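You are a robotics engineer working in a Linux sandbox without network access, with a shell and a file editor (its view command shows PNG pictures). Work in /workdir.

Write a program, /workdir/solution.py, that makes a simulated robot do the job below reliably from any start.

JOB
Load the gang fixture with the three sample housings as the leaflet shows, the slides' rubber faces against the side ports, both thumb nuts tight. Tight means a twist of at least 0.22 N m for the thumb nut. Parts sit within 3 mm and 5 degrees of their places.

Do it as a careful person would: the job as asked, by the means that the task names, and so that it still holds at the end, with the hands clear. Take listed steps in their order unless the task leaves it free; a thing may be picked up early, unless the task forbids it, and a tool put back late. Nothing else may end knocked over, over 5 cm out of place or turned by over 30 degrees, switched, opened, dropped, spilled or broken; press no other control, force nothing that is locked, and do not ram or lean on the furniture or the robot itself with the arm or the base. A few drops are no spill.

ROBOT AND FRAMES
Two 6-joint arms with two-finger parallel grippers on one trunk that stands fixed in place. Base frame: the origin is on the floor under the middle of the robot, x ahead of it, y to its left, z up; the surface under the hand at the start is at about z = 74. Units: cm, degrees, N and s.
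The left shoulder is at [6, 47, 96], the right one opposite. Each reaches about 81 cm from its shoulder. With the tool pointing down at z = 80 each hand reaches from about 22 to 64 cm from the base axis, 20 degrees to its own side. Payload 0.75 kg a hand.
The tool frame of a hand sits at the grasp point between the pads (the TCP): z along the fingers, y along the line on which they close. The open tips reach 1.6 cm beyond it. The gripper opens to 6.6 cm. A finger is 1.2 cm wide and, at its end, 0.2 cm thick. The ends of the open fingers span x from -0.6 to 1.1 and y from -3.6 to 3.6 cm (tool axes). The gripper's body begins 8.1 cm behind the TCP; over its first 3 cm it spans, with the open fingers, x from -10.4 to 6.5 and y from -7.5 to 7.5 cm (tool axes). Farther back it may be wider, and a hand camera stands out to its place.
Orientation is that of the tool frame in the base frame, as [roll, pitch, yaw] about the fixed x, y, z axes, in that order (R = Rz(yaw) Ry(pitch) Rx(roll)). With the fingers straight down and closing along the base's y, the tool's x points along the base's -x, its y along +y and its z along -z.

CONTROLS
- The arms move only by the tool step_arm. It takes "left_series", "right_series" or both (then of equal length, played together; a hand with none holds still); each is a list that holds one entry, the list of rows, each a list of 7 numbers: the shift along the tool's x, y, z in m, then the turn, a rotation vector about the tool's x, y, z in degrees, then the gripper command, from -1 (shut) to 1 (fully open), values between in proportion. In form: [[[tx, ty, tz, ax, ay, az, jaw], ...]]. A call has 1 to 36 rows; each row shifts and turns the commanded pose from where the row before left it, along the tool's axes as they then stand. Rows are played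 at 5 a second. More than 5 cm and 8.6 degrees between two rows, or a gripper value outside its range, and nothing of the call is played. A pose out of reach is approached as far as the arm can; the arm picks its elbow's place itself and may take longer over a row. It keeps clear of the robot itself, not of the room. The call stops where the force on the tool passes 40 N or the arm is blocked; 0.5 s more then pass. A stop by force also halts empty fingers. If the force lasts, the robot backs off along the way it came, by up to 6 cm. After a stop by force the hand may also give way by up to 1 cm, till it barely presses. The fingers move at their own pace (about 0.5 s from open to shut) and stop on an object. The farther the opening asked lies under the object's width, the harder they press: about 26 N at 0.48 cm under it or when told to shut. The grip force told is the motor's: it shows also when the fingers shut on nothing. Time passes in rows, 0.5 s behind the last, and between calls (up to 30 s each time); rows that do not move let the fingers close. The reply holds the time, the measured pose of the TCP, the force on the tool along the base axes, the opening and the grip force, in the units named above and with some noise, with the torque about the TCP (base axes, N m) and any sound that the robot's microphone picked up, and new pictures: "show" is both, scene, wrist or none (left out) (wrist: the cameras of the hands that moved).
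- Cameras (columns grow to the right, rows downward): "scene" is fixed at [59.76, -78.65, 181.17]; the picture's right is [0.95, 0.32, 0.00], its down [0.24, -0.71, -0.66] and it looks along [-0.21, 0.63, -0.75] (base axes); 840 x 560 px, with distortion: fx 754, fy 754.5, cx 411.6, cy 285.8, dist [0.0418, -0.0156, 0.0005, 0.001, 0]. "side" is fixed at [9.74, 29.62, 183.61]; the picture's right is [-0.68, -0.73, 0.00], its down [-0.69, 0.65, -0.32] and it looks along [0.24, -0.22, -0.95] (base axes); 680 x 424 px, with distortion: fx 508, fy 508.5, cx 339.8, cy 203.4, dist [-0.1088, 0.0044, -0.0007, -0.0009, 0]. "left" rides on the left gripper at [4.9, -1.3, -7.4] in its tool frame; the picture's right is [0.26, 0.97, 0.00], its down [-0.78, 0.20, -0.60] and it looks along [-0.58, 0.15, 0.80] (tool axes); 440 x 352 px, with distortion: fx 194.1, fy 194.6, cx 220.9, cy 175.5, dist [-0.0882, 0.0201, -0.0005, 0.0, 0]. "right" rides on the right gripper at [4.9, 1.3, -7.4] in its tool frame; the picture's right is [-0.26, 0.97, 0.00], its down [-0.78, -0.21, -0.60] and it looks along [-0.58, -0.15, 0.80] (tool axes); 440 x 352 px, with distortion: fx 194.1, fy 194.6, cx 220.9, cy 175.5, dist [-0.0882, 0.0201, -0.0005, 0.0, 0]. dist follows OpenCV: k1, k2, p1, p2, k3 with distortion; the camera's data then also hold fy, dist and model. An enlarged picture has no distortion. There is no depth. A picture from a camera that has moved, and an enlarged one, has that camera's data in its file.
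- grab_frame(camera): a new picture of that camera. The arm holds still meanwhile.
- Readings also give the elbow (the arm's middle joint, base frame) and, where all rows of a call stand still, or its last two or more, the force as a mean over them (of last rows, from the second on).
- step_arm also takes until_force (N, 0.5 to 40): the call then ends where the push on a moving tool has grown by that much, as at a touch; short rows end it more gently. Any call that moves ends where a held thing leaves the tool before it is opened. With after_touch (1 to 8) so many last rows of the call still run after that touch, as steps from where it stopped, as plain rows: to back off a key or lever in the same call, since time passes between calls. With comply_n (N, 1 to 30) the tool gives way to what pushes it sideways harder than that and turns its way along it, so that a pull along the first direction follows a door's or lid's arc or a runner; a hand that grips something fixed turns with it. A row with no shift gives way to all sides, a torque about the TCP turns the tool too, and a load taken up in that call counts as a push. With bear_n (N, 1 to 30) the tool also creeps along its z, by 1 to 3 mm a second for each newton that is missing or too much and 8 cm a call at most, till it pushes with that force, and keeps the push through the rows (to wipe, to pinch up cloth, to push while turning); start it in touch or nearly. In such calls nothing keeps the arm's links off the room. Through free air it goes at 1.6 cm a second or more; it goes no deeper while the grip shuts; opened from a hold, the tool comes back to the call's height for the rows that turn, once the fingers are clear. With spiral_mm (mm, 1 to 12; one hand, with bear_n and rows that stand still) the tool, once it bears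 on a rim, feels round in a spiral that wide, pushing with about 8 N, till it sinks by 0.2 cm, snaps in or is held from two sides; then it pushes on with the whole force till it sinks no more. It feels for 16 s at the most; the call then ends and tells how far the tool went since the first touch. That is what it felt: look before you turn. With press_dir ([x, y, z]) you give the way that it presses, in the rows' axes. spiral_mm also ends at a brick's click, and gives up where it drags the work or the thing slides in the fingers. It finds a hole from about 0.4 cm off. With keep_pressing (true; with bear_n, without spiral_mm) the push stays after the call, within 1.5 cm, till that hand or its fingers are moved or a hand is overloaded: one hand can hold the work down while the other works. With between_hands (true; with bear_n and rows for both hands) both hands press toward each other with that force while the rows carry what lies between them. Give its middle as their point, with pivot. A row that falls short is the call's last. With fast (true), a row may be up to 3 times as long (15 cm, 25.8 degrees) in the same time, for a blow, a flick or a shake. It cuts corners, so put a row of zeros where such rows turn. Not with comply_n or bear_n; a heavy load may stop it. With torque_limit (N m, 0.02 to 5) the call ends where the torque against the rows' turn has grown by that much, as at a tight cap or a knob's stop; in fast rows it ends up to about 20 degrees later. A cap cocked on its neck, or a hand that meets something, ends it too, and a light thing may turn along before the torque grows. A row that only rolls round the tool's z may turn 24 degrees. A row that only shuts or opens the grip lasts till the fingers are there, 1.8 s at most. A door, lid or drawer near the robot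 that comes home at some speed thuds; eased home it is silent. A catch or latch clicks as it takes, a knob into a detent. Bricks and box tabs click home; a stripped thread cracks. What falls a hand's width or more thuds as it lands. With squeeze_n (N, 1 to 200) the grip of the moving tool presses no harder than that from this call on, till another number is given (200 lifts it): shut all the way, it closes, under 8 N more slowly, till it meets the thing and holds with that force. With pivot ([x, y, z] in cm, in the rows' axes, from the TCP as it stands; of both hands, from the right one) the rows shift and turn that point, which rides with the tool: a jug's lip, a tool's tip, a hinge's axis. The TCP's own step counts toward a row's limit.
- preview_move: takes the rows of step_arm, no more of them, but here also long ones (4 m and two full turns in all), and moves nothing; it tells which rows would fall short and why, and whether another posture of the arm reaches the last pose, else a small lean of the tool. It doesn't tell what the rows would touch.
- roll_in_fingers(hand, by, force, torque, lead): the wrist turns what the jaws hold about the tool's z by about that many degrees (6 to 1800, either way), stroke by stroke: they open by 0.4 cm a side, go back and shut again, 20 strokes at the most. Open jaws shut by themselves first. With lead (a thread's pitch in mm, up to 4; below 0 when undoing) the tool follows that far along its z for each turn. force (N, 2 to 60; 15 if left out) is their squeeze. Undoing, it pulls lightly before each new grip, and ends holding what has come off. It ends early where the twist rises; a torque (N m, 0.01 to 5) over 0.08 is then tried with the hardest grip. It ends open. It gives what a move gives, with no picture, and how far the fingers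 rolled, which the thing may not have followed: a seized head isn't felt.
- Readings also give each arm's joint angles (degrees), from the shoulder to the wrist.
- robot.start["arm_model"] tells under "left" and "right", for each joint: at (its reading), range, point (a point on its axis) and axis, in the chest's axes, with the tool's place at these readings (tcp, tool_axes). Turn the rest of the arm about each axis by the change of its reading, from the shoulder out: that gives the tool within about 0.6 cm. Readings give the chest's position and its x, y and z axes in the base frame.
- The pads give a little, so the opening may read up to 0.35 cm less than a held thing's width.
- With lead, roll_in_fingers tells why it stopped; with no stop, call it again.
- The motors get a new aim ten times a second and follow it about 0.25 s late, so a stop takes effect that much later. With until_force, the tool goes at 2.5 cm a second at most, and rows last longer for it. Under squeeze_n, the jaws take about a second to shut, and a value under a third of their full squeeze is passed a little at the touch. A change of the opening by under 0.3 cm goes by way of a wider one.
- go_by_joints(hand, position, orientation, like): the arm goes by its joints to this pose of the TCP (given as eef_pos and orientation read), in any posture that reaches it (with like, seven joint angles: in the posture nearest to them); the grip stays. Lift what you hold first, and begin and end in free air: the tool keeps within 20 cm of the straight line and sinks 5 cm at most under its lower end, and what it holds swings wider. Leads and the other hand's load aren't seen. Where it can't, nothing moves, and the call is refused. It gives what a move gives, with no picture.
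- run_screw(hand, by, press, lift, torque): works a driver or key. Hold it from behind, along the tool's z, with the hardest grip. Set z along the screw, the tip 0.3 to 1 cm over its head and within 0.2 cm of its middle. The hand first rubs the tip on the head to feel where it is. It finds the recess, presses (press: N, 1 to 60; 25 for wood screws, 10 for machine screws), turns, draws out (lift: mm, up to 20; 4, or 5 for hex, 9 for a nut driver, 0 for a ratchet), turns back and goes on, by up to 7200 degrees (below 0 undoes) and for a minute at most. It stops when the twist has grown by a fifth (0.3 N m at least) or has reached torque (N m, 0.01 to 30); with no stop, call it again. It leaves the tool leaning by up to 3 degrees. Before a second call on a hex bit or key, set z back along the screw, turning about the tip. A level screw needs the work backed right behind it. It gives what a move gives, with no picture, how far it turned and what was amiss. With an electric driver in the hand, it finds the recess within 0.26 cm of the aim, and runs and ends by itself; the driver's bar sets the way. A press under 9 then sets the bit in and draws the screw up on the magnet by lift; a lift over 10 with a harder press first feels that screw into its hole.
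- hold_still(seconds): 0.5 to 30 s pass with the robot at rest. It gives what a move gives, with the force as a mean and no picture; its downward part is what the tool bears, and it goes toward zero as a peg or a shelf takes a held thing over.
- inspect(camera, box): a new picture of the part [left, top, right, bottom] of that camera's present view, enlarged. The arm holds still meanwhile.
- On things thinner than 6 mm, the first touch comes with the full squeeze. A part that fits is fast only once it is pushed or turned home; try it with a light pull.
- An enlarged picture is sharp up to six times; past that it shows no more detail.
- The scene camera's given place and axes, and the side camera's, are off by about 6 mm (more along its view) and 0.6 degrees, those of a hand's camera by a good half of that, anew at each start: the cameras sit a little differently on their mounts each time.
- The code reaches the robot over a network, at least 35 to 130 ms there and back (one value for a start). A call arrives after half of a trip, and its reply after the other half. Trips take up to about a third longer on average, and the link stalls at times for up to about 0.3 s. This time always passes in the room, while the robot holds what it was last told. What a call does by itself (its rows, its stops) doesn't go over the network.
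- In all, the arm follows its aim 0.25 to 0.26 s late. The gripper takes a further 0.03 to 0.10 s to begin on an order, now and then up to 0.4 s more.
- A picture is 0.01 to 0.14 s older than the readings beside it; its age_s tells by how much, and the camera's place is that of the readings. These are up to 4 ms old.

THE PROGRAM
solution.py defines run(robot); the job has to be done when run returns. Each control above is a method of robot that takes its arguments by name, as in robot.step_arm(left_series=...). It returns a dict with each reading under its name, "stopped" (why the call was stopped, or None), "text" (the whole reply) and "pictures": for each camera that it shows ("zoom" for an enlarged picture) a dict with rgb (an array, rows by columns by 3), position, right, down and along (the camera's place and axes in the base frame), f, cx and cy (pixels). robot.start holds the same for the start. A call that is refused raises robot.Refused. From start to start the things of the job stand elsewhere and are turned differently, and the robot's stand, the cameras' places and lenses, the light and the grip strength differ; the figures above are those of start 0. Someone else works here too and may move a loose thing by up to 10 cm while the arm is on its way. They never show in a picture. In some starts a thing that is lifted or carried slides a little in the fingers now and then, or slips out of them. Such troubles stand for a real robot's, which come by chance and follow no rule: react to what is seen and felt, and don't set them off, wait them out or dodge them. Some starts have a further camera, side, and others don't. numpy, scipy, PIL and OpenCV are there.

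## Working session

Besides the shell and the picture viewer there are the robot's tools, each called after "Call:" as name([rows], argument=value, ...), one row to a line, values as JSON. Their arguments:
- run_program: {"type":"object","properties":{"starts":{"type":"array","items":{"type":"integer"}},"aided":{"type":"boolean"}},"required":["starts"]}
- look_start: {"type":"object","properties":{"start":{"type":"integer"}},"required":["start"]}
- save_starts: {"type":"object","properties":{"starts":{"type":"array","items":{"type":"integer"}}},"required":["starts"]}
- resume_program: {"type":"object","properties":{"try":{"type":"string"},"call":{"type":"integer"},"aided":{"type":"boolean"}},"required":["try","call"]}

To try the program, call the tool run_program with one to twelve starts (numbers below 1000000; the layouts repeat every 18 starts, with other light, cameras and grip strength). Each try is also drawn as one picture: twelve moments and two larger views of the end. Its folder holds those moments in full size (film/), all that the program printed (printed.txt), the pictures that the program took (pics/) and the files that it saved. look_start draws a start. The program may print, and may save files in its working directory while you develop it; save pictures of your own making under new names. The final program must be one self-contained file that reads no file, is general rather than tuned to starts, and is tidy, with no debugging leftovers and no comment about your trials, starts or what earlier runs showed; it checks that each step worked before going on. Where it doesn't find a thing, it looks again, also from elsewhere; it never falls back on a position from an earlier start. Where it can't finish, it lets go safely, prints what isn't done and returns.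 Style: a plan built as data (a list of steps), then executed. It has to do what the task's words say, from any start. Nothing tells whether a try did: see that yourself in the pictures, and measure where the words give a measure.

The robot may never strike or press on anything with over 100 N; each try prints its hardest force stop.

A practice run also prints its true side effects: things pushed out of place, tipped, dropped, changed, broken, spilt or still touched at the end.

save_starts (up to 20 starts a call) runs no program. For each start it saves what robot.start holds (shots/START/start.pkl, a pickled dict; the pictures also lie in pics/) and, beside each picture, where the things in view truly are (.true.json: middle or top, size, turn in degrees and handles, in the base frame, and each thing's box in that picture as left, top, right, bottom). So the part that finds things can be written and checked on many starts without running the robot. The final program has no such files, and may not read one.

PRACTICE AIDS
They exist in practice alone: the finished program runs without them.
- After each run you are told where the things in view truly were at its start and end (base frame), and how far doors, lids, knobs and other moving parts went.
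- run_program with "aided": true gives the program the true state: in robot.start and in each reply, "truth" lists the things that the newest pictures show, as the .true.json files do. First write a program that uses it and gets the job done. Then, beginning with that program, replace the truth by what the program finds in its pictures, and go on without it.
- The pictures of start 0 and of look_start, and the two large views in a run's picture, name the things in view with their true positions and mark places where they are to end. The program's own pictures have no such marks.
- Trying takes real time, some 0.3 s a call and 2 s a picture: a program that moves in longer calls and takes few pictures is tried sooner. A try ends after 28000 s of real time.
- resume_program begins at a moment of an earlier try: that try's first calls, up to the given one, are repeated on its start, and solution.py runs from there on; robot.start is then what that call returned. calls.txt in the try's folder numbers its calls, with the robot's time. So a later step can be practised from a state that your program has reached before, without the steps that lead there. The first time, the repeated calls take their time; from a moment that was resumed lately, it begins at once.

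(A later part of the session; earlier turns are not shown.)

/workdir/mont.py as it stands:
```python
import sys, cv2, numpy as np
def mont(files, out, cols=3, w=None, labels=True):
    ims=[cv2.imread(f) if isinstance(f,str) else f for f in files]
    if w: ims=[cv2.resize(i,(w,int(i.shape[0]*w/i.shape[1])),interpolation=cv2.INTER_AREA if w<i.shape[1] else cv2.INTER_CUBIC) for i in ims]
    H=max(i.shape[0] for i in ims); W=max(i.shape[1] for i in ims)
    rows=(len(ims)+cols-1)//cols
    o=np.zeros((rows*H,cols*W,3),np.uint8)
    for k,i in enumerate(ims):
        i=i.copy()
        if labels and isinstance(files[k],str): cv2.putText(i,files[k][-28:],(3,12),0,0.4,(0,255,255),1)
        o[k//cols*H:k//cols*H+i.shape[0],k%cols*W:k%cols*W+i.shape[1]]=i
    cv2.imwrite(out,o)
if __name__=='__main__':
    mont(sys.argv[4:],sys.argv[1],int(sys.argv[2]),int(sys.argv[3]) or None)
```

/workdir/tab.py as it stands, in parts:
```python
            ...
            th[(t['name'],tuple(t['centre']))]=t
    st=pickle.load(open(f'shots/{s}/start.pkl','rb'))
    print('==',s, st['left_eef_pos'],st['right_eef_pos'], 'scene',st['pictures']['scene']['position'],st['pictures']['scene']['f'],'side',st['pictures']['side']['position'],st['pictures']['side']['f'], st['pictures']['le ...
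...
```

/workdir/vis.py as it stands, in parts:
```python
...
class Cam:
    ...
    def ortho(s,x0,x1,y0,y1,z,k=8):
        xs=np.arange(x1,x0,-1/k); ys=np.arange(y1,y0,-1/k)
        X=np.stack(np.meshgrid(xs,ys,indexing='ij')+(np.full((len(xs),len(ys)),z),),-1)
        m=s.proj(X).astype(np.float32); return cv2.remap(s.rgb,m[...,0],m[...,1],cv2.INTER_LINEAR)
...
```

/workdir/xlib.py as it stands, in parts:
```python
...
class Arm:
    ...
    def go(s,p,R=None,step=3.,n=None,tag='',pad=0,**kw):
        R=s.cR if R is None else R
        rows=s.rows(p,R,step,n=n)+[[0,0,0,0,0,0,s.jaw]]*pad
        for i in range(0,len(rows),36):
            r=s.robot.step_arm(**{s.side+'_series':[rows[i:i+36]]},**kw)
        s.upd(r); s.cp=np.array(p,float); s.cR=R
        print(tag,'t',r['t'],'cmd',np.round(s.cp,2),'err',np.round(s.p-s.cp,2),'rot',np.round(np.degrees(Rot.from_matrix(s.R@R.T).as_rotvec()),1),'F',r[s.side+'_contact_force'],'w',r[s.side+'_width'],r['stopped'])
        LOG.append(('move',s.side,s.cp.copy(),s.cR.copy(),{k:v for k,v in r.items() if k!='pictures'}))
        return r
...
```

View /workdir/tmp/a.png

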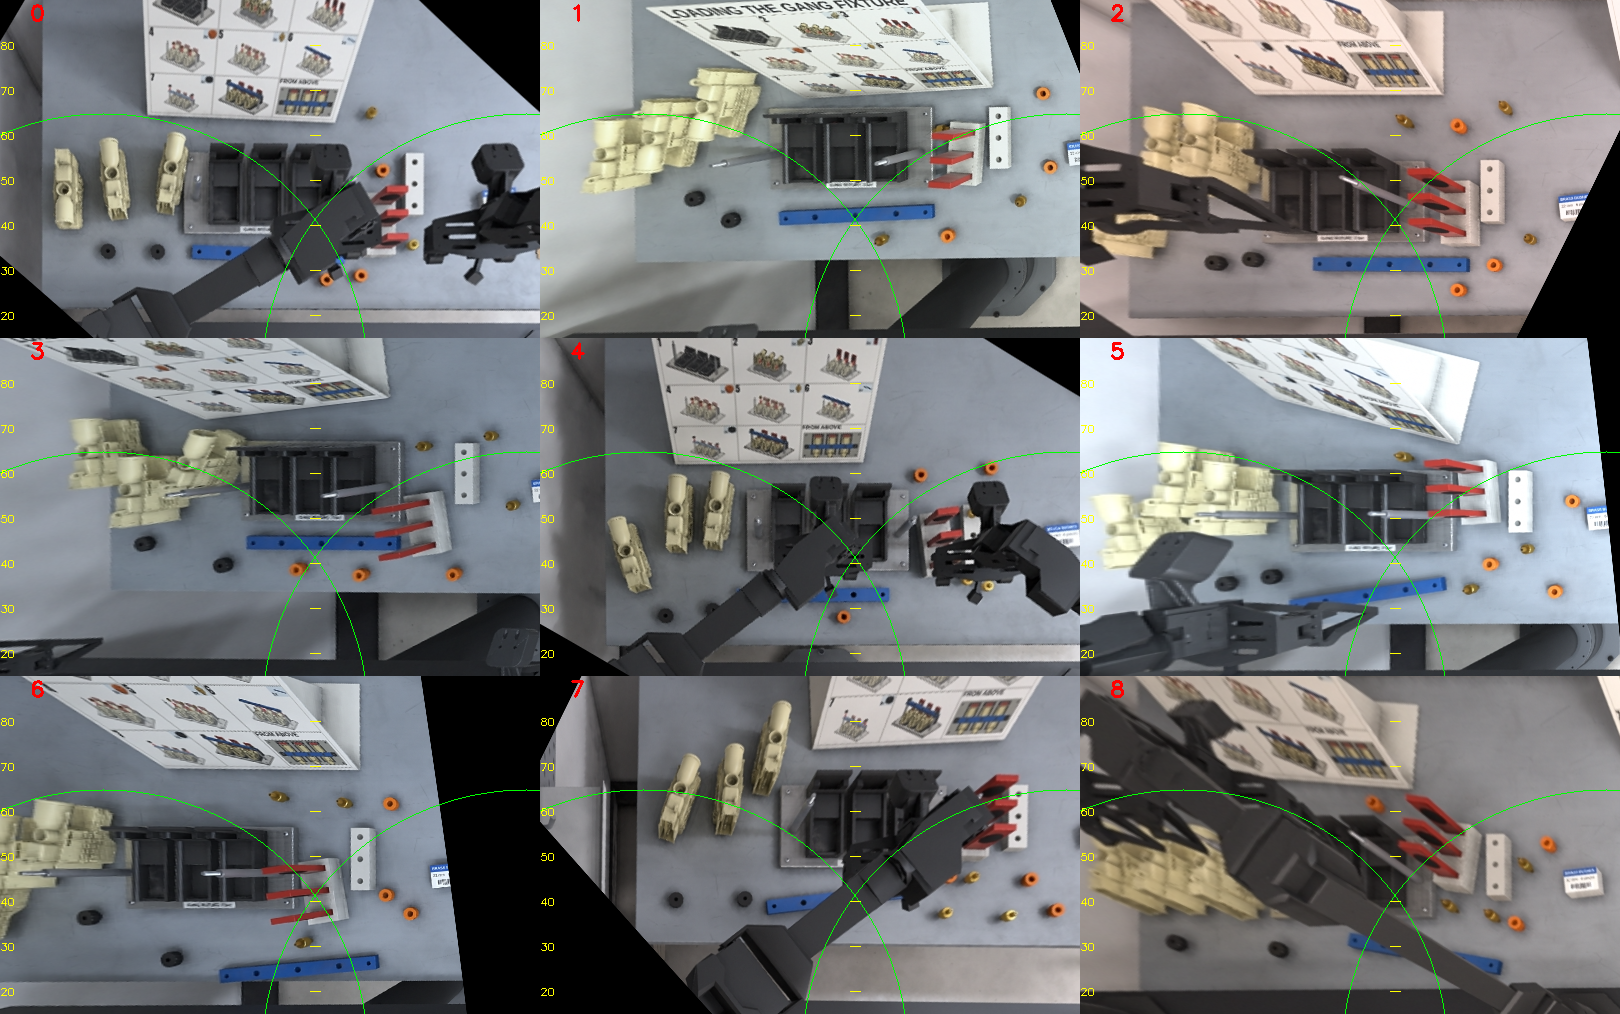

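```bash
cd /workdir; python3 - <<'EOF'
from vis import *
from mont import mont
L=pickle.load(open('runs/003_start0/log.pkl','rb'))
fx=[l for l in L if l[0]=='fix']
ims=[]
for l in fx[:2]:
    c=Cam(l[4]['pictures']['zoom']); k=20
    o=c.ortho(30,62,-10,32,75.2,k).copy()
    for x in range(30,62,2): cv2.putText(o,str(x),(0,int((62-x)*k)+4),0,.35,(255,255,0),1)
    for y in range(-10,32,2): cv2.putText(o,str(y),(int((32-y)*k)-5,10),0,.35,(255,255,0),1)
    ims.append(o[...,::-1].copy())
mont(ims,'tmp/c.png',2)
for s in range(0,18,3):
    st=pickle.load(open(f'shots/{s}/start.pkl','rb')); print(s,st['chest position'],st['chest axes'][0],st['arm_model']['left']['point'][1],st['left_width'],st['right_joint angles'])
EOF
```

```text
0 [-0.02, -0.02, 96.01] [1.0, 0.0, 0.0] [6.0, 47.0, 0.0] 6.59 [59.9, 11.3, 0.0, 69.5, -0.1, 100.4, 59.7]
3 [0.01, -0.01, 96.01] [1.0, 0.0, 0.0] [6.0, 47.0, 0.0] 6.6 [-45.5, 1.8, 0.0, 87.5, -0.1, 92.4, -45.5]
6 [-0.01, -0.01, 96.02] [1.0, 0.0, 0.0] [6.0, 47.0, 0.0] 6.61 [62.2, 30.6, 0.0, 40.7, 0.3, 110.0, 61.8]
9 [-0.02, -0.02, 96.0] [1.0, 0.0, 0.0] [6.0, 47.0, 0.0] 6.6 [50.4, 7.9, 0.0, 79.7, 0.1, 93.6, 50.1]
12 [0.0, 0.01, 96.01] [1.0, 0.0, 0.0] [6.0, 47.0, 0.0] 6.6 [50.4, 8.3, 0.0, 81.4, 0.1, 91.6, 50.1]
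15 [0.01, 0.01, 95.98] [1.0, 0.0, 0.0] [6.0, 47.0, 0.0] 6.61 [60.2, 13.9, 0.0, 69.1, 0.1, 98.2, 59.9]
```

View /workdir/tmp/c.png

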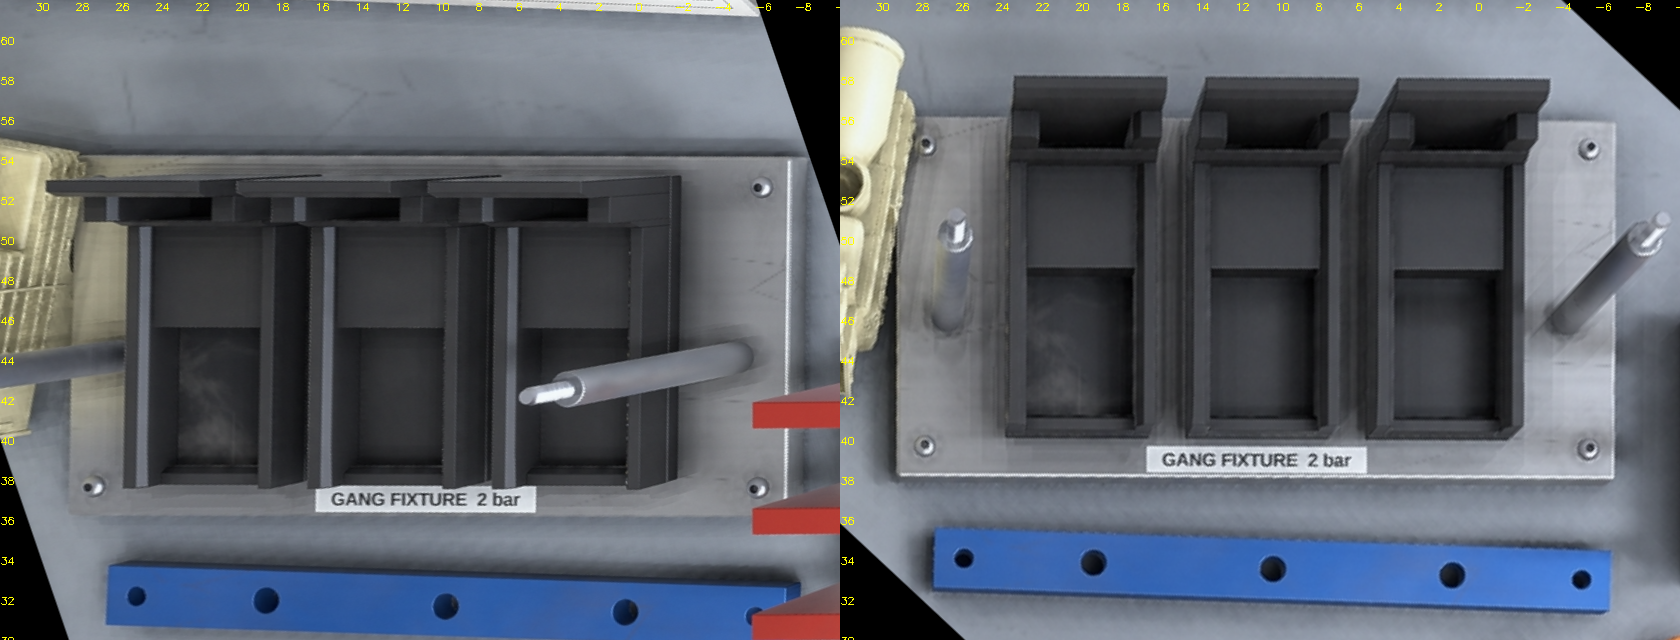

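```bash
cd /workdir; cat > xlib.py <<'EOF'
import numpy as np, pickle, time, cv2
from scipy.spatial.transform import Rotation as Rot
def R_of(rpy): return Rot.from_euler('xyz', rpy, degrees=True).as_matrix()
def rv(v): return Rot.from_rotvec(np.radians(v)).as_matrix()
def rz(a):
    c,s=np.cos(np.radians(a)),np.sin(np.radians(a)); return np.array([[c,-s,0],[s,c,0],[0,0,1.]])
def ry(a):
    c,s=np.cos(np.radians(a)),np.sin(np.radians(a)); return np.array([[c,0,s],[0,1.,0],[-s,0,c]])
def rx(a):
    c,s=np.cos(np.radians(a)),np.sin(np.radians(a)); return np.array([[1.,0,0],[0,c,-s],[0,s,c]])
def tool(az,tilt,roll=0): return rz(az)@ry(180-tilt)@rz(roll)
L1,L2,L3,OFF=30.594,30.0,19.97,11.31
def sh(side): return np.array([6,47. if side=='left' else -47.,96])
def fk(side,q):
    A=rz(q[0]); F=A@ry(q[1]+q[2]); R=F@rz(q[3])@ry(q[4])@rz(q[5])
    return sh(side)+L1*(A@ry(q[1]+OFF))[:,2]+L2*F[:,2]+L3*R[:,2],R
def ik(side,p,R,near=None,maxd=60.3):
    w=p-L3*R[:,2]-sh(side); d=np.linalg.norm(w)
    if d>maxd: return None
    az=np.degrees(np.arctan2(w[1],w[0])); e=np.degrees(np.arccos((d*d-L1*L1-L2*L2)/(2*L1*L2)))
    u=np.degrees(np.arctan2(np.hypot(w[0],w[1]),w[2])-np.arccos((d*d+L1*L1-L2*L2)/(2*L1*d)))
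    M=(rz(az)@ry(u+e)).T@R
    q=np.array([az,u-OFF,e+OFF,*np.degrees([np.arctan2(M[1,2],M[0,2]),np.arccos(M[2,2]),np.arctan2(M[2,1],-M[2,0])])])
    if abs(q[5])>170 or q[4]>122 or q[4]<12 or q[1]>68 or abs(q[3])>120: return None
    return q
def qread(r,side):
    j=r[side+'_joint angles']; s=-1 if side=='left' else 1
    return np.array([s*j[0],j[1],j[3],s*j[4],j[5],s*j[6]])
LOG=[]
def slim(r): return {k:v for k,v in r.items() if k not in('pictures','text')}
class Arm:
    def __init__(s, robot, side):
        s.robot=robot; s.side=side; s.upd(robot.start); s.cp=s.p.copy(); s.cR=s.R.copy(); s.jaw=1.
    def upd(s,r):
        s.r=r; s.p=np.array(r[s.side+'_eef_pos']); s.R=R_of(r[s.side+'_orientation']); s.q=qread(r,s.side)
    def play(s,poses,tag='',**kw):
        rows=[]; q0=s.q
        for p,R in poses:
            rows.append([float(x) for x in (*(s.cR.T@(p-s.cp)/100),*np.degrees(Rot.from_matrix(s.cR.T@R).as_rotvec()),s.jaw)]); s.cp,s.cR=p,R
        for i in range(0,len(rows),36):
            r=s.robot.step_arm(**{s.side+'_series':[rows[i:i+36]]},**kw)
            if r['stopped']: break
        s.upd(r); qc=ik(s.side,s.cp,s.cR,maxd=61)
        print(s.side[0],tag,'t',r['t'],'p',np.round(s.p,2),'err',np.round(s.p-s.cp,2),'dq',None if qc is None else np.round(s.q-qc,1),'F',r[s.side+'_contact_force'],'w',r[s.side+'_width'],r['stopped'] or '')
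        LOG.append(dict(kind='move',side=s.side,cp=s.cp.copy(),cR=s.cR.copy(),q0=q0,r=slim(r),tag=tag))
        return r
    def goq(s,q,tag='',**kw):
        q0=ik(s.side,s.cp,s.cR,maxd=61); n=1
        while True:
            P=[fk(s.side,q0+(q-q0)*k/n) for k in range(n+1)]
            if all(np.linalg.norm(a[0]-b[0])<4 and np.degrees(Rot.from_matrix(a[1].T@b[1]).magnitude())<8.2 for a,b in zip(P,P[1:])): break
            n+=1
        return s.play(P[1:],tag,**kw)
    def go(s,p,R=None,step=2.,tag='',pad=0,**kw):
        R=s.cR if R is None else R; p=np.array(p,float)
        w=Rot.from_matrix(s.cR.T@R).as_rotvec()
        n=max(1,int(np.ceil(max(np.linalg.norm(p-s.cp)/step,np.degrees(np.linalg.norm(w))/7))))
        return s.play([(s.cp+(p-s.cp)*k/n,s.cR@Rot.from_rotvec(w*k/n).as_matrix()) for k in range(1,n+1)]+[(p,R)]*pad,tag,**kw)
    def zoom(s,box,tag=''):
        r=s.robot.inspect(camera=s.side,box=[int(b) for b in box]); LOG.append(dict(kind='pic',side=s.side,tag=tag,pic=r['pictures']['zoom'],r=slim(s.r),truth=r.get('truth'),zoom=True)); return r
    def grab(s,tag=''):
        r=s.robot.grab_frame(camera=s.side); LOG.append(dict(kind='pic',side=s.side,tag=tag,pic=r['pictures'][s.side],r=slim(s.r),truth=r.get('truth'),zoom=False)); return r
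def dump(): pickle.dump(LOG,open('log.pkl','wb'))
EOF
python3 - <<'EOF'
from xlib import *
for s in (0,3):
  st=pickle.load(open(f'shots/{s}/start.pkl','rb'))
  for side in ('left','right'):
    m=st['arm_model'][side]; q=qread({side+'_joint angles':m['at']},side); p,R=fk(side,q)
    print(p-[0,0,96]-m['tcp'],np.abs(R.T-m['tool_axes']).max(), ik(side,p,R)-q)
L=pickle.load(open('runs/003_start0/log.pkl','rb'))
for l in L:
    if l[0]=='move':
        r=l[4]; p,R=fk(l[1],qread(r,l[1])); print(np.round(p-r[l[1]+'_eef_pos'],2),end=' ')
EOF
```

```text
[ 0.01164104 -0.03784082 -0.00647647] 0.0008171709914802754 [ 0.00000000e+00 -2.30926389e-14  1.42108547e-14  3.74700271e-16
  1.42108547e-14  0.00000000e+00]
[ 0.00952709  0.03487666 -0.00945268] 0.0008510815272208573 [ 0.00000000e+00  1.77635684e-15  1.42108547e-14  2.35922393e-16
 -2.84217094e-14  7.10542736e-15]
[ 0.02063848 -0.03799262 -0.00421222] 0.0009233734703128233 [-7.10542736e-15  2.84217094e-14  0.00000000e+00  1.17961196e-16
 -1.42108547e-14 -7.10542736e-15]
[ 0.02773302 -0.02892361  0.00906394] 0.0008369559340351156 [ 7.10542736e-15 -1.31006317e-14  2.84217094e-14  2.49800181e-16
  0.00000000e+00  7.10542736e-15]
[ 0.03 -0.04 -0.01] [ 0.03 -0.04 -0.01] [ 0.03 -0.05  0.  ] [0.03 0.03 0.06] [ 0.01 -0.04 -0.01] [ 0.01 -0.05 -0.05] [ 0.   -0.09 -0.  ] [-0.01 -0.08  0.01] [-0.05 -0.04 -0.05] [-0.05 -0.06 -0.06] [ 0.03 -0.   -0.01] [-0.   -0.05  0.01] [-0.01 -0.06 -0.04] [-0.03 -0.05  0.04] [-0.05 -0.05 -0.03] [-0.02 -0.08  0.02] [-0.02 -0.07 -0.07] [-0.02 -0.05 -0.03] [-0.05 -0.03 -0.02] [-0.01 -0.04 -0.05] [-0.   -0.06 -0.02] [-0.04 -0.04 -0.03] [ 0.   -0.03 -0.1 ] [-0.   -0.04 -0.1 ] [ 0.01 -0.05 -0.05] [ 0.01 -0.04 -0.02] [ 0.01 -0.04 -0.01] [ 0.   -0.02 -0.03] [ 0.03 -0.02 -0.03] [0.04 0.01 0.01] [ 0.04 -0.01 -0.04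] [-0.01 -0.06  0.04] [ 0.04  0.   -0.02] [ 0.   -0.02 -0.05] [ 0.05 -0.03  0.03] [ 0.02 -0.03 -0.02] [ 0.05 -0.01  0.02] [0.06 0.01 0.05] [ 0.04  0.01 -0.01] [ 0.01 -0.04  0.03] 
```

```bash
cd /workdir; python3 - <<'EOF' > tmp/ids.txt
import pickle
C={0:(46.6,11.1),1:(57.2,1.1),2:(45.5,11.1),6:(47.3,23.3),7:(56.7,-1.3),4:(47.5,5.9),9:(48.3,10),13:(47,12)}
print('FIX=',{tuple(pickle.load(open(f'shots/{s}/start.pkl','rb'))['left_eef_pos']):(s,C[s]) for s in C})
EOF
cat > x2.py <<'EOF'
BODY=np.array([[x,y,z] for x in(-10.4,6.5) for y in(-7.5,7.5) for z in(-8.1,-13)]+[[0,-3.6,1.6],[0,3.6,1.6]])
def pj(d,X):
    c=np.array([d['right'],d['down'],d['along']])@(np.array(X)-d['position']); return np.array([d['cx'],d['cy']])+d['f']*c[:2]/c[2],c[2]
def run(robot):
    t0=time.time()
    key=min(FIX,key=lambda k:np.linalg.norm(np.array(k)-robot.start['left_eef_pos'])); seed,(fx,fy)=FIX[key]
    rng=np.random.default_rng(seed); F=np.array([fx,fy,76.])
    arms=[Arm(robot,'left'),Arm(robot,'right')]
    LOG.append(dict(kind='start',seed=seed,F=F,st=robot.start))
    park={}
    for a in arms:
        s=1 if a.side=='left' else -1
        park[a.side]=ik(a.side,np.array([26,s*58,108.]),tool(0,0)); a.goq(park[a.side],'park')
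    truth=robot.start['truth']
    for cam in('scene','side'):
        d=robot.start['pictures'][cam]; H,W=d['rgb'].shape[:2]
        r=robot.grab_frame(camera=cam); LOG.append(dict(kind='fix',cam=cam,tag='all',pic=r['pictures'][cam],truth=r['truth']))
        tg=[('fixture',F+[0,0,3],24)]+[('housing',t['centre'],0) for t in r['truth'] if 'housing' in t['name']]
        for tag,X,rad in tg:
            uv,z=pj(d,X); h=max(H/12,rad*d['f']/z*.8); w=max(W/12,rad*d['f']/z*.8)
            box=[int(np.clip(v,0,m)) for v,m in zip((uv[0]-w,uv[1]-h,uv[0]+w,uv[1]+h),(W,H,W,H))]
            try: q=robot.inspect(camera=cam,box=box); LOG.append(dict(kind='fix',cam=cam,tag=tag,X=X,pic=q['pictures']['zoom'],truth=r['truth']))
            except robot.Refused as e: print(e)
    for a in arms:
        d=robot.start['pictures'][a.side]; R0=R_of(robot.start[a.side+'_orientation'])
        Rc=R0.T@np.array([d['right'],d['down'],d['along']]).T; pc=R0.T@(d['position']-np.array(robot.start[a.side+'_eef_pos']))
        views=[]
        while len(views)<20:
            p=F+[rng.uniform(-16,4),rng.uniform(-20,20),rng.uniform(17,26)]
            az=np.degrees(np.arctan2(*(p-sh(a.side))[[1,0]]))
            R=tool(az+rng.uniform(-35,35),rng.uniform(0,55),rng.uniform(-170,170))
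            q=ik(a.side,p,R)
            if q is None or (BODY@R.T+p)[:,2].min()<92 or (BODY@R.T+p)[:,0].max()>fx+12: continue
            c=(R@Rc).T@(F-p-R@pc); uv=194*c[:2]/c[2]+[220,176]
            if c[2]<0 or not(150<uv[0]<290 and 55<uv[1]<135): continue
            views.append(q)
        views.sort(key=lambda q:round(q[5]/90))
        for k,q in enumerate(views):
            p,R=fk(a.side,q)
            for qq in (ik(a.side,a.cp,a.cR,maxd=61),): 
                lo=min((BODY@fk(a.side,qq+(q-qq)*t)[1].T+fk(a.side,qq+(q-qq)*t)[0])[:,2].min() for t in np.linspace(0,1,12))
                if lo<91: a.goq((qq+q)/2-[0,10,0,0,0,0],'via')
            a.goq(q,'view'); a.grab('view')
            if k%7==3:
                a.zoom([110,0,330,176],'viewzoom')
            if k==10:
                for sg in (1,-1):
                    dq=sg*np.array([2,-2,2,3,-3,3.]); dq[2]=abs(dq[2]) if q[2]<26 else dq[2]
                    a.goq(q+dq,'off'); a.goq(q,'back'); a.grab('back')
        a.goq(park[a.side],'park')
        for jaw in (1,0.,-0.5,-1):
            a.jaw=jaw; a.go(a.cp,pad=3,tag='jaw')
            if jaw in (1,-1): a.zoom([130,80,310,224],'fingers')
        a.jaw=1; a.go(a.cp,pad=2)
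    print(robot.preview_move(left_series=[[[0,0,0.01,0,0,0,1],[0,0,-0.9,0,0,0,1]]]))
    print('time',time.time()-t0)
    dump()
EOF
cat xlib.py tmp/ids.txt x2.py > solution.py
```

```text
(no output)
```

Call:
run_program(starts=[0,1,6,7], aided=true)

```text
start 0: the program ran to its end; ended at 128 s after 127 calls; force stops 0; side effects: none; picture: runs/004_start0/film.png
truly, at the start (base frame, cm): sample housing middle [49.6, 31.9, 79.2], turned 170.0 degrees; blanking slide middle [35.0, -14.3, 79.9], turned -89.0 degrees; sealing sleeve middle [27.8, -2.7, 74.9], turned -15.0 degrees; test nipple middle [34.6, -29.0, 75.8], turned -110.0 degrees; sample housing middle [48.3, 44.1, 79.2], turned -173.0 degrees; blanking slide middle [39.8, -14.2, 79.9], turned -89.0 degrees; sealing sleeve middle [28.8, -10.3, 74.9], turned -6.0 degrees; test nipple middle [64.6, -12.3, 75.8], turned 161.0 degrees; sample housing middle [45.9, 54.2, 79.2], turned 1.0 degrees; blanking slide middle [44.6, -14.2, 79.9], turned -89.0 degrees; sealing sleeve middle [52.1, -15.1, 74.9], turned 171.0 degrees; test nipple middle [35.5, -21.6, 75.8], turned 15.0 degrees; clamp bar middle [33.5, 10.1, 74.6], turned -92.0 degrees; thumb nut middle [33.9, 34.8, 74.9], turned -1.0 degrees; thumb nut middle [33.9, 45.8, 74.9], turned 168.0 degrees; slide holder middle [39.9, -14.2, 75.5], turned -89.0 degrees
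truly, at the end (base frame, cm): sample housing middle [49.6, 31.9, 79.2], turned 170.0 degrees; blanking slide middle [35.0, -14.3, 79.9], turned -89.0 degrees; sealing sleeve middle [27.8, -2.7, 74.9], turned -15.0 degrees; test nipple middle [34.6, -29.0, 75.8], turned -110.0 degrees; sample housing middle [48.3, 44.1, 79.2], turned -173.0 degrees; blanking slide middle [39.8, -14.2, 79.9], turned -89.0 degrees; sealing sleeve middle [28.8, -10.3, 74.9], turned -6.0 degrees; test nipple middle [64.6, -12.3, 75.8], turned 161.0 degrees; sample housing middle [45.9, 54.2, 79.2], turned 1.0 degrees; blanking slide middle [44.6, -14.2, 79.9], turned -89.0 degrees; sealing sleeve middle [52.1, -15.1, 74.9], turned 171.0 degrees; test nipple middle [35.5, -21.6, 75.8], turned 15.0 degrees; clamp bar middle [33.5, 10.1, 74.6], turned -92.0 degrees; thumb nut middle [33.9, 34.8, 74.9], turned -1.0 degrees; thumb nut middle [33.9, 45.8, 74.9], turned 168.0 degrees; brown mailer left front ear middle [29.2, -62.1, 74.1], turned to -0.0 degrees (shut 90.0, open 0.0)
truly, parts that move: brown mailer left front ear turns from 90 (shut) to 0 (open) degrees: -0 at the start, -0 to -0 on the way, -0 at the end
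the last pose from here)', 'left hand would fall short': 'row 2 (row 2: joint 5 at its end (1 is at the shoulder); short by 72.7 cm and 0.0 degrees; no clear posture reaches the last pose from here)', 'truth': [{'name': 'sample housing', 'centre': [49.6, 31.9, 79.2], 'size': [14.8, 5.2, 10.4], 'yaw': 170.0, 'tilt': 0, 'foot_top_z': [74.0, 84.4]}, {'name': 'blanking slide', 'centre': [35.0, -14.3, 79.9], 'size': [4.4, 1.3, 10.6], 'yaw': -89.0, 'tilt': 0, 'foot_top_z': [74.6, 85.2]}, {'name': 'sealing sleeve', 'centre': [27.8, -2.7, 74.9], 'size': [2.8, 2.8, 1.9], 'yaw': -15.0, 'tilt': 0, 'foot_top_z': [74.0, 75.8]}, {'name': 'test nipple', 'centre': [34.6, -29.0, 75.8], 'size': [2.2, 2.2, 3.7], 'yaw': -110.0, 'tilt': 0, 'foot_top_z': [74.0, 77.7]}, {'name': 'sample housing', 'centre': [48.3, 44.1, 79.2], 'size': [14.8, 5.2, 10.4], 'yaw': -173.0, 'tilt': 0, 'foot_top_z': [74.0, 84.4]}, {'name': 'blanking slide', 'centre': [39.8, -14.2, 79.9], 'size': [4.4, 1.3, 10.6], 'yaw': -89.0, 'tilt': 0, 'foot_top_z': [74.6, 85.2]}, {'name': 'sealing sleeve', 'centre': [28.8, -10.3, 74.9], 'size': [2.8, 2.8, 1.9], 'yaw': -6.0, 'tilt': 0, 'foot_top_z': [74.0, 75.8]}, {'name': 'test nipple', 'centre': [64.6, -12.3, 75.8], 'size': [2.2, 2.2, 3.7], 'yaw': 161.0, 'tilt': 0, 'foot_top_z': [74.0, 77.7]}, {'name': 'sample housing', 'centre': [45.9, 54.2, 79.2], 'size': [14.8, 5.2, 10.4], 'yaw': 1.0, 'tilt': 0, 'foot_top_z': [74.0, 84.4]}, {'name': 'blanking slide', 'centre': [44.6, -14.2, 79.9], 'size': [4.4, 1.3, 10.6], 'yaw': -89.0, 'tilt': 0, 'foot_top_z': [74.6, 85.2]}, {'name': 'sealing sleeve', 'centre': [52.1, -15.1, 74.9], 'size': [2.8, 2.8, 1.9], 'yaw': 171.0, 'tilt': 0, 'foot_top_z': [74.0, 75.8]}, {'name': 'test nipple', 'centre': [35.5, -21.6, 75.8], 'size': [2.2, 2.2, 3.7], 'yaw':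 15.0, 'tilt': 0, 'foot_top_z': [74.0, 77.7]}, {'name': 'clamp bar', 'centre': [33.5, 10.1, 74.6], 'size': [34.0, 3.0, 1.2], 'yaw': -92.0, 'tilt': 0, 'foot_top_z': [74.0, 75.2]}, {'name': 'thumb nut', 'centre': [33.9, 34.8, 74.9], 'size': [3.4, 3.4, 1.8], 'yaw': -1.0, 'tilt': 0, 'foot_top_z': [74.0, 75.8]}, {'name': 'thumb nut', 'centre': [33.9, 45.8, 74.9], 'size': [3.4, 3.4, 1.8], 'yaw': 168.0, 'tilt': 0, 'foot_top_z': [74.0, 75.8]}, {'name': 'brown mailer left front ear', 'centre': [29.2, -62.1, 74.1], 'handles': [[29.6, -60.3, 74.1]], 'moves': 'turns', 'axis': [1.0, 0.0, 0.0], 'pivot': [29.0, -64.5, 74.1], 'now': -0.0, 'shut_open': [90.0, 0.0]}], 'pictures': {}}
time 161.4478554725647

start 1: the program ran to its end; ended at 123 s after 127 calls; force stops 1, the hardest at 40 N; side effects: none; picture: runs/004_start1/film.png
truly, at the start (base frame, cm): sample housing middle [67.3, 25.6, 79.2], turned -16.0 degrees; blanking slide middle [50.9, -24.2, 79.9], turned -95.0 degrees; sealing sleeve middle [52.3, -43.2, 74.9], turned 135.0 degrees; test nipple middle [36.7, -5.9, 75.8], turned -167.0 degrees; sample housing middle [60.9, 36.8, 79.2], turned -13.0 degrees; blanking slide middle [55.7, -24.6, 79.9], turned -95.0 degrees; sealing sleeve middle [68.7, -41.8, 74.9], turned 145.0 degrees; test nipple middle [44.9, -36.7, 75.8], turned 54.0 degrees; sample housing middle [57.0, 46.8, 79.2], turned 174.0 degrees; blanking slide middle [60.5, -25.0, 79.9], turned -95.0 degrees; sealing sleeve middle [37.2, -20.3, 74.9], turned -130.0 degrees; test nipple middle [60.8, -19.0, 75.1], turned 9.0 degrees; clamp bar middle [42.0, 0.4, 74.6], turned -88.0 degrees; thumb nut middle [41.3, 28.0, 74.9], turned -116.0 degrees; thumb nut middle [46.1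, 35.9, 74.9], turned -27.0 degrees; slide holder middle [55.7, -24.6, 75.5], turned -95.0 degrees
truly, at the end (base frame, cm): sample housing middle [67.3, 25.6, 79.2], turned -16.0 degrees; blanking slide middle [50.9, -24.2, 79.9], turned -95.0 degrees; sealing sleeve middle [52.3, -43.2, 74.9], turned 135.0 degrees; test nipple middle [36.7, -5.9, 75.8], turned -167.0 degrees; sample housing middle [60.9, 36.8, 79.2], turned -13.0 degrees; blanking slide middle [55.7, -24.6, 79.9], turned -95.0 degrees; sealing sleeve middle [68.7, -41.8, 74.9], turned 145.0 degrees; test nipple middle [44.9, -36.7, 75.8], turned 54.0 degrees; sample housing middle [57.0, 46.8, 79.2], turned 174.0 degrees; blanking slide middle [60.5, -25.0, 79.9], turned -95.0 degrees; sealing sleeve middle [37.2, -20.3, 74.9], turned -130.0 degrees; test nipple middle [60.8, -19.0, 75.1], turned 9.0 degrees; clamp bar middle [42.0, 0.4, 74.6], turned -88.0 degrees; thumb nut middle [41.3, 28.0, 74.9], turned -116.0 degrees; thumb nut middle [46.1, 35.9, 74.9], turned -27.0 degrees; brown mailer left front ear middle [39.2, -72.1, 74.1], turned to -0.0 degrees (shut 90.0, open 0.0)
truly, parts that move: brown mailer left front ear turns from 90 (shut) to 0 (open) degrees: -0 at the start, -0 to -0 on the way, -0 at the end; brown mailer left inner wall turns from 90 (shut) to 0 (open) degrees: 0 at the start, 0 to 0 on the way, 0 at the end
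 last pose from here)', 'left hand would fall short': 'row 2 (row 2: joint 5 at its end (1 is at the shoulder); short by 58.1 cm and 0.0 degrees; no clear posture reaches the last pose from here)', 'truth': [{'name': 'sample housing', 'centre': [67.3, 25.6, 79.2], 'size': [14.8, 5.2, 10.4], 'yaw': -16.0, 'tilt': 0, 'foot_top_z': [74.0, 84.4]}, {'name': 'blanking slide', 'centre': [50.9, -24.2, 79.9], 'size': [4.4, 1.3, 10.6], 'yaw': -95.0, 'tilt': 0, 'foot_top_z': [74.6, 85.2]}, {'name': 'sealing sleeve', 'centre': [52.3, -43.2, 74.9], 'size': [2.8, 2.8, 1.9], 'yaw': 135.0, 'tilt': 0, 'foot_top_z': [74.0, 75.8]}, {'name': 'test nipple', 'centre': [36.7, -5.9, 75.8], 'size': [2.2, 2.2, 3.7], 'yaw': -167.0, 'tilt': 0, 'foot_top_z': [74.0, 77.7]}, {'name': 'sample housing', 'centre': [60.9, 36.8, 79.2], 'size': [14.8, 5.2, 10.4], 'yaw': -13.0, 'tilt': 0, 'foot_top_z': [74.0, 84.4]}, {'name': 'blanking slide', 'centre': [55.7, -24.6, 79.9], 'size': [4.4, 1.3, 10.6], 'yaw': -95.0, 'tilt': 0, 'foot_top_z': [74.6, 85.2]}, {'name': 'sealing sleeve', 'centre': [68.7, -41.8, 74.9], 'size': [2.8, 2.8, 1.9], 'yaw': 145.0, 'tilt': 0, 'foot_top_z': [74.0, 75.8]}, {'name': 'test nipple', 'centre': [44.9, -36.7, 75.8], 'size': [2.2, 2.2, 3.7], 'yaw': 54.0, 'tilt': 0, 'foot_top_z': [74.0, 77.7]}, {'name': 'sample housing', 'centre': [57.0, 46.8, 79.2], 'size': [14.8, 5.2, 10.4], 'yaw': 174.0, 'tilt': 0, 'foot_top_z': [74.0, 84.4]}, {'name': 'blanking slide', 'centre': [60.5, -25.0, 79.9], 'size': [4.4, 1.3, 10.6], 'yaw': -95.0, 'tilt': 0, 'foot_top_z': [74.6, 85.2]}, {'name': 'sealing sleeve', 'centre': [37.2, -20.3, 74.9], 'size': [2.8, 2.8, 1.9], 'yaw': -130.0, 'tilt': 0, 'foot_top_z': [74.0, 75.8]}, {'name': 'test nipple', 'centre': [60.8, -19.0, 75.1], 'size': [2.2, 2.2, 3.7], 'yaw':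 9.0, 'tilt': 90, 'foot_top_z': [73.9, 76.3]}, {'name': 'clamp bar', 'centre': [42.0, 0.4, 74.6], 'size': [34.0, 3.0, 1.2], 'yaw': -88.0, 'tilt': 0, 'foot_top_z': [74.0, 75.2]}, {'name': 'thumb nut', 'centre': [41.3, 28.0, 74.9], 'size': [3.4, 3.4, 1.8], 'yaw': -116.0, 'tilt': 0, 'foot_top_z': [74.0, 75.8]}, {'name': 'thumb nut', 'centre': [46.1, 35.9, 74.9], 'size': [3.4, 3.4, 1.8], 'yaw': -27.0, 'tilt': 0, 'foot_top_z': [74.0, 75.8]}, {'name': 'brown mailer left front ear', 'centre': [39.2, -72.1, 74.1], 'handles': [[39.6, -70.3, 74.1]], 'moves': 'turns', 'axis': [1.0, 0.0, 0.0], 'pivot': [39.0, -74.5, 74.1], 'now': -0.0, 'shut_open': [90.0, 0.0]}], 'pictures': {}}
time 158.5564248561859

start 6: the program ran to its end; ended at 139 s after 127 calls; force stops 0; side effects: none; picture: runs/004_start6/film.png
truly, at the start (base frame, cm): sample housing middle [52.9, 45.2, 79.2], turned 170.0 degrees; blanking slide middle [37.2, -4.6, 79.9], turned -81.0 degrees; sealing sleeve middle [41.1, -17.3, 74.9], turned -74.0 degrees; test nipple middle [30.7, 0.3, 75.8], turned 149.0 degrees; sample housing middle [50.3, 55.4, 79.2], turned 174.0 degrees; blanking slide middle [41.9, -3.9, 79.9], turned -81.0 degrees; sealing sleeve middle [61.2, -18.3, 74.9], turned 91.0 degrees; test nipple middle [61.2, -8.6, 75.8], turned -55.0 degrees; sample housing middle [38.7, 65.3, 79.2], turned -18.0 degrees; blanking slide middle [46.7, -3.1, 79.9], turned -81.0 degrees; sealing sleeve middle [37.0, -22.6, 74.9], turned -33.0 degrees; test nipple middle [62.5, 5.5, 75.8], turned 88.0 degrees; clamp bar middle [24.6, 2.3, 74.6], turned -85.0 degrees; thumb nut middle [27.0, 29.5, 74.9], turned -127.0 degrees; thumb nut middle [36.1, 47.1, 74.9], turned 180.0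 degrees; slide holder middle [42.0, -3.8, 75.5], turned -81.0 degrees
truly, at the end (base frame, cm): sample housing middle [52.9, 45.2, 79.2], turned 170.0 degrees; blanking slide middle [37.2, -4.6, 79.9], turned -81.0 degrees; sealing sleeve middle [41.1, -17.3, 74.9], turned -74.0 degrees; test nipple middle [30.7, 0.3, 75.8], turned 149.0 degrees; sample housing middle [50.3, 55.4, 79.2], turned 174.0 degrees; blanking slide middle [41.9, -3.9, 79.9], turned -81.0 degrees; sealing sleeve middle [61.2, -18.3, 74.9], turned 91.0 degrees; test nipple middle [61.2, -8.6, 75.8], turned -55.0 degrees; sample housing middle [38.7, 65.3, 79.2], turned -18.0 degrees; blanking slide middle [46.7, -3.1, 79.9], turned -81.0 degrees; sealing sleeve middle [37.0, -22.6, 74.9], turned -33.0 degrees; test nipple middle [62.5, 5.5, 75.8], turned 88.0 degrees; clamp bar middle [24.6, 2.3, 74.6], turned -85.0 degrees; thumb nut middle [27.0, 29.5, 74.9], turned -127.0 degrees; thumb nut middle [36.1, 47.1, 74.9], turned 180.0 degrees; brown mailer front wall middle [29.1, -63.0, 74.1], turned to 0.0 degrees (shut 90.0, open 0.0)
truly, parts that move: brown mailer front wall turns from 90 (shut) to 0 (open) degrees: 0 at the start, 0 to 0 on the way, 0 at the end
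m and 0.0 degrees; no clear posture reaches the last pose from here)', 'left hand would fall short': 'row 2 (row 2: joint 5 at its end (1 is at the shoulder); short by 72.7 cm and 0.0 degrees; no clear posture reaches the last pose from here)', 'truth': [{'name': 'sample housing', 'centre': [52.9, 45.2, 79.2], 'size': [14.8, 5.2, 10.4], 'yaw': 170.0, 'tilt': 0, 'foot_top_z': [74.0, 84.4]}, {'name': 'blanking slide', 'centre': [37.2, -4.6, 79.9], 'size': [4.4, 1.3, 10.6], 'yaw': -81.0, 'tilt': 0, 'foot_top_z': [74.6, 85.2]}, {'name': 'sealing sleeve', 'centre': [41.1, -17.3, 74.9], 'size': [2.8, 2.8, 1.9], 'yaw': -74.0, 'tilt': 0, 'foot_top_z': [74.0, 75.8]}, {'name': 'test nipple', 'centre': [30.7, 0.3, 75.8], 'size': [2.2, 2.2, 3.7], 'yaw': 149.0, 'tilt': 0, 'foot_top_z': [74.0, 77.7]}, {'name': 'sample housing', 'centre': [50.3, 55.4, 79.2], 'size': [14.8, 5.2, 10.4], 'yaw': 174.0, 'tilt': 0, 'foot_top_z': [74.0, 84.4]}, {'name': 'blanking slide', 'centre': [41.9, -3.9, 79.9], 'size': [4.4, 1.3, 10.6], 'yaw': -81.0, 'tilt': 0, 'foot_top_z': [74.6, 85.2]}, {'name': 'sealing sleeve', 'centre': [61.2, -18.3, 74.9], 'size': [2.8, 2.8, 1.9], 'yaw': 91.0, 'tilt': 0, 'foot_top_z': [74.0, 75.8]}, {'name': 'test nipple', 'centre': [61.2, -8.6, 75.8], 'size': [2.2, 2.2, 3.7], 'yaw': -55.0, 'tilt': 0, 'foot_top_z': [74.0, 77.7]}, {'name': 'sample housing', 'centre': [38.7, 65.3, 79.2], 'size': [14.8, 5.2, 10.4], 'yaw': -18.0, 'tilt': 0, 'foot_top_z': [74.0, 84.4]}, {'name': 'blanking slide', 'centre': [46.7, -3.1, 79.9], 'size': [4.4, 1.3, 10.6], 'yaw': -81.0, 'tilt': 0, 'foot_top_z': [74.6, 85.2]}, {'name': 'sealing sleeve', 'centre': [37.0, -22.6, 74.9], 'size': [2.8, 2.8, 1.9], 'yaw': -33.0, 'tilt': 0, 'foot_top_z': [74.0, 75.8]}, {'name': 'test nipple', 'centre': [62.5, 5.5,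 75.8], 'size': [2.2, 2.2, 3.7], 'yaw': 88.0, 'tilt': 0, 'foot_top_z': [74.0, 77.7]}, {'name': 'clamp bar', 'centre': [24.6, 2.3, 74.6], 'size': [34.0, 3.0, 1.2], 'yaw': -85.0, 'tilt': 0, 'foot_top_z': [74.0, 75.2]}, {'name': 'thumb nut', 'centre': [27.0, 29.5, 74.9], 'size': [3.4, 3.4, 1.8], 'yaw': -127.0, 'tilt': 0, 'foot_top_z': [74.0, 75.8]}, {'name': 'thumb nut', 'centre': [36.1, 47.1, 74.9], 'size': [3.4, 3.4, 1.8], 'yaw': 180.0, 'tilt': 0, 'foot_top_z': [74.0, 75.8]}, {'name': 'brown mailer front wall', 'centre': [29.1, -63.0, 74.1], 'moves': 'turns', 'axis': [0.0, 1.0, 0.0], 'pivot': [32.4, -63.0, 74.1], 'now': 0.0, 'shut_open': [90.0, 0.0]}], 'pictures': {}}
time 164.89349842071533

start 7: the program ran to its end; ended at 125 s after 127 calls; force stops 1, the hardest at 40 N; side effects: none; picture: runs/004_start7/film.png
truly, at the start (base frame, cm): sample housing middle [71.2, 22.2, 79.2], turned 169.0 degrees; blanking slide middle [51.9, -22.0, 79.9], turned -92.0 degrees; sealing sleeve middle [38.9, -41.0, 74.9], turned -138.0 degrees; test nipple middle [45.6, -22.4, 75.8], turned -75.0 degrees; sample housing middle [62.5, 31.0, 79.2], turned 175.0 degrees; blanking slide middle [56.7, -22.1, 79.9], turned -92.0 degrees; sealing sleeve middle [46.1, -17.8, 74.9], turned -7.0 degrees; test nipple middle [37.3, -30.4, 75.8], turned -106.0 degrees; sample housing middle [60.7, 41.8, 79.2], turned 160.0 degrees; blanking slide middle [61.5, -22.2, 79.9], turned -92.0 degrees; sealing sleeve middle [45.5, -35.3, 74.9], turned 156.0 degrees; test nipple middle [37.8, -16.8, 75.8], turned -74.0 degrees; clamp bar middle [41.3, 4.8, 74.6], turned 97.0 degrees; thumb nut middle [40.8, 26.8, 74.9], turned -54.0 degrees; thumb nut middle [40.5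, 41.9, 74.9], turned 175.0 degrees; slide holder middle [56.7, -22.1, 75.5], turned -92.0 degrees
truly, at the end (base frame, cm): sample housing middle [71.2, 22.2, 79.2], turned 169.0 degrees; blanking slide middle [51.9, -22.0, 79.9], turned -92.0 degrees; sealing sleeve middle [38.9, -41.0, 74.9], turned -138.0 degrees; test nipple middle [45.6, -22.4, 75.8], turned -75.0 degrees; sample housing middle [62.5, 31.0, 79.2], turned 175.0 degrees; blanking slide middle [56.7, -22.1, 79.9], turned -92.0 degrees; sealing sleeve middle [46.1, -17.8, 74.9], turned -7.0 degrees; test nipple middle [37.3, -30.4, 75.8], turned -106.0 degrees; sample housing middle [60.7, 41.8, 79.2], turned 160.0 degrees; blanking slide middle [61.5, -22.2, 79.9], turned -92.0 degrees; sealing sleeve middle [45.5, -35.3, 74.9], turned 156.0 degrees; test nipple middle [37.8, -16.8, 75.8], turned -74.0 degrees; clamp bar middle [41.3, 4.8, 74.6], turned 97.0 degrees; thumb nut middle [40.8, 26.8, 74.9], turned -54.0 degrees; thumb nut middle [40.5, 41.9, 74.9], turned 175.0 degrees; brown mailer left front ear middle [39.2, -72.1, 74.1], turned to -0.0 degrees (shut 90.0, open 0.0)
truly, parts that move: brown mailer left front ear turns from 90 (shut) to 0 (open) degrees: -0 at the start, -0 to -0 on the way, -0 at the end
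 last pose from here)', 'left hand would fall short': 'row 2 (row 2: joint 5 at its end (1 is at the shoulder); short by 56.7 cm and 0.0 degrees; no clear posture reaches the last pose from here)', 'truth': [{'name': 'sample housing', 'centre': [71.2, 22.2, 79.2], 'size': [14.8, 5.2, 10.4], 'yaw': 169.0, 'tilt': 0, 'foot_top_z': [74.0, 84.4]}, {'name': 'blanking slide', 'centre': [51.9, -22.0, 79.9], 'size': [4.4, 1.3, 10.6], 'yaw': -92.0, 'tilt': 0, 'foot_top_z': [74.6, 85.2]}, {'name': 'sealing sleeve', 'centre': [38.9, -41.0, 74.9], 'size': [2.8, 2.8, 1.9], 'yaw': -138.0, 'tilt': 0, 'foot_top_z': [74.0, 75.8]}, {'name': 'test nipple', 'centre': [45.6, -22.4, 75.8], 'size': [2.2, 2.2, 3.7], 'yaw': -75.0, 'tilt': 0, 'foot_top_z': [74.0, 77.7]}, {'name': 'sample housing', 'centre': [62.5, 31.0, 79.2], 'size': [14.8, 5.2, 10.4], 'yaw': 175.0, 'tilt': 0, 'foot_top_z': [74.0, 84.4]}, {'name': 'blanking slide', 'centre': [56.7, -22.1, 79.9], 'size': [4.4, 1.3, 10.6], 'yaw': -92.0, 'tilt': 0, 'foot_top_z': [74.6, 85.2]}, {'name': 'sealing sleeve', 'centre': [46.1, -17.8, 74.9], 'size': [2.8, 2.8, 1.9], 'yaw': -7.0, 'tilt': 0, 'foot_top_z': [74.0, 75.8]}, {'name': 'test nipple', 'centre': [37.3, -30.4, 75.8], 'size': [2.2, 2.2, 3.7], 'yaw': -106.0, 'tilt': 0, 'foot_top_z': [74.0, 77.7]}, {'name': 'sample housing', 'centre': [60.7, 41.8, 79.2], 'size': [14.8, 5.2, 10.4], 'yaw': 160.0, 'tilt': 0, 'foot_top_z': [74.0, 84.4]}, {'name': 'blanking slide', 'centre': [61.5, -22.2, 79.9], 'size': [4.4, 1.3, 10.6], 'yaw': -92.0, 'tilt': 0, 'foot_top_z': [74.6, 85.2]}, {'name': 'sealing sleeve', 'centre': [45.5, -35.3, 74.9], 'size': [2.8, 2.8, 1.9], 'yaw': 156.0, 'tilt': 0, 'foot_top_z': [74.0, 75.8]}, {'name': 'test nipple', 'centre': [37.8, -16.8, 75.8], 'size': [2.2, 2.2, 3.7], 'yaw':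 -74.0, 'tilt': 0, 'foot_top_z': [74.0, 77.7]}, {'name': 'clamp bar', 'centre': [41.3, 4.8, 74.6], 'size': [34.0, 3.0, 1.2], 'yaw': 97.0, 'tilt': 0, 'foot_top_z': [74.0, 75.2]}, {'name': 'thumb nut', 'centre': [40.8, 26.8, 74.9], 'size': [3.4, 3.4, 1.8], 'yaw': -54.0, 'tilt': 0, 'foot_top_z': [74.0, 75.8]}, {'name': 'thumb nut', 'centre': [40.5, 41.9, 74.9], 'size': [3.4, 3.4, 1.8], 'yaw': 175.0, 'tilt': 0, 'foot_top_z': [74.0, 75.8]}, {'name': 'brown mailer left front ear', 'centre': [39.2, -72.1, 74.1], 'handles': [[39.6, -70.3, 74.1]], 'moves': 'turns', 'axis': [1.0, 0.0, 0.0], 'pivot': [39.0, -74.5, 74.1], 'now': -0.0, 'shut_open': [90.0, 0.0]}], 'pictures': {}}
time 163.0913426876068
```

```bash
cd /workdir; ls runs; tail -qn1 runs/00[4-9]*/printed.txt
```

```text
001_start0
003_start0
004_start0
004_start1
004_start6
004_start7
time 161.4478554725647
time 158.5564248561859
time 164.89349842071533
time 163.0913426876068
```

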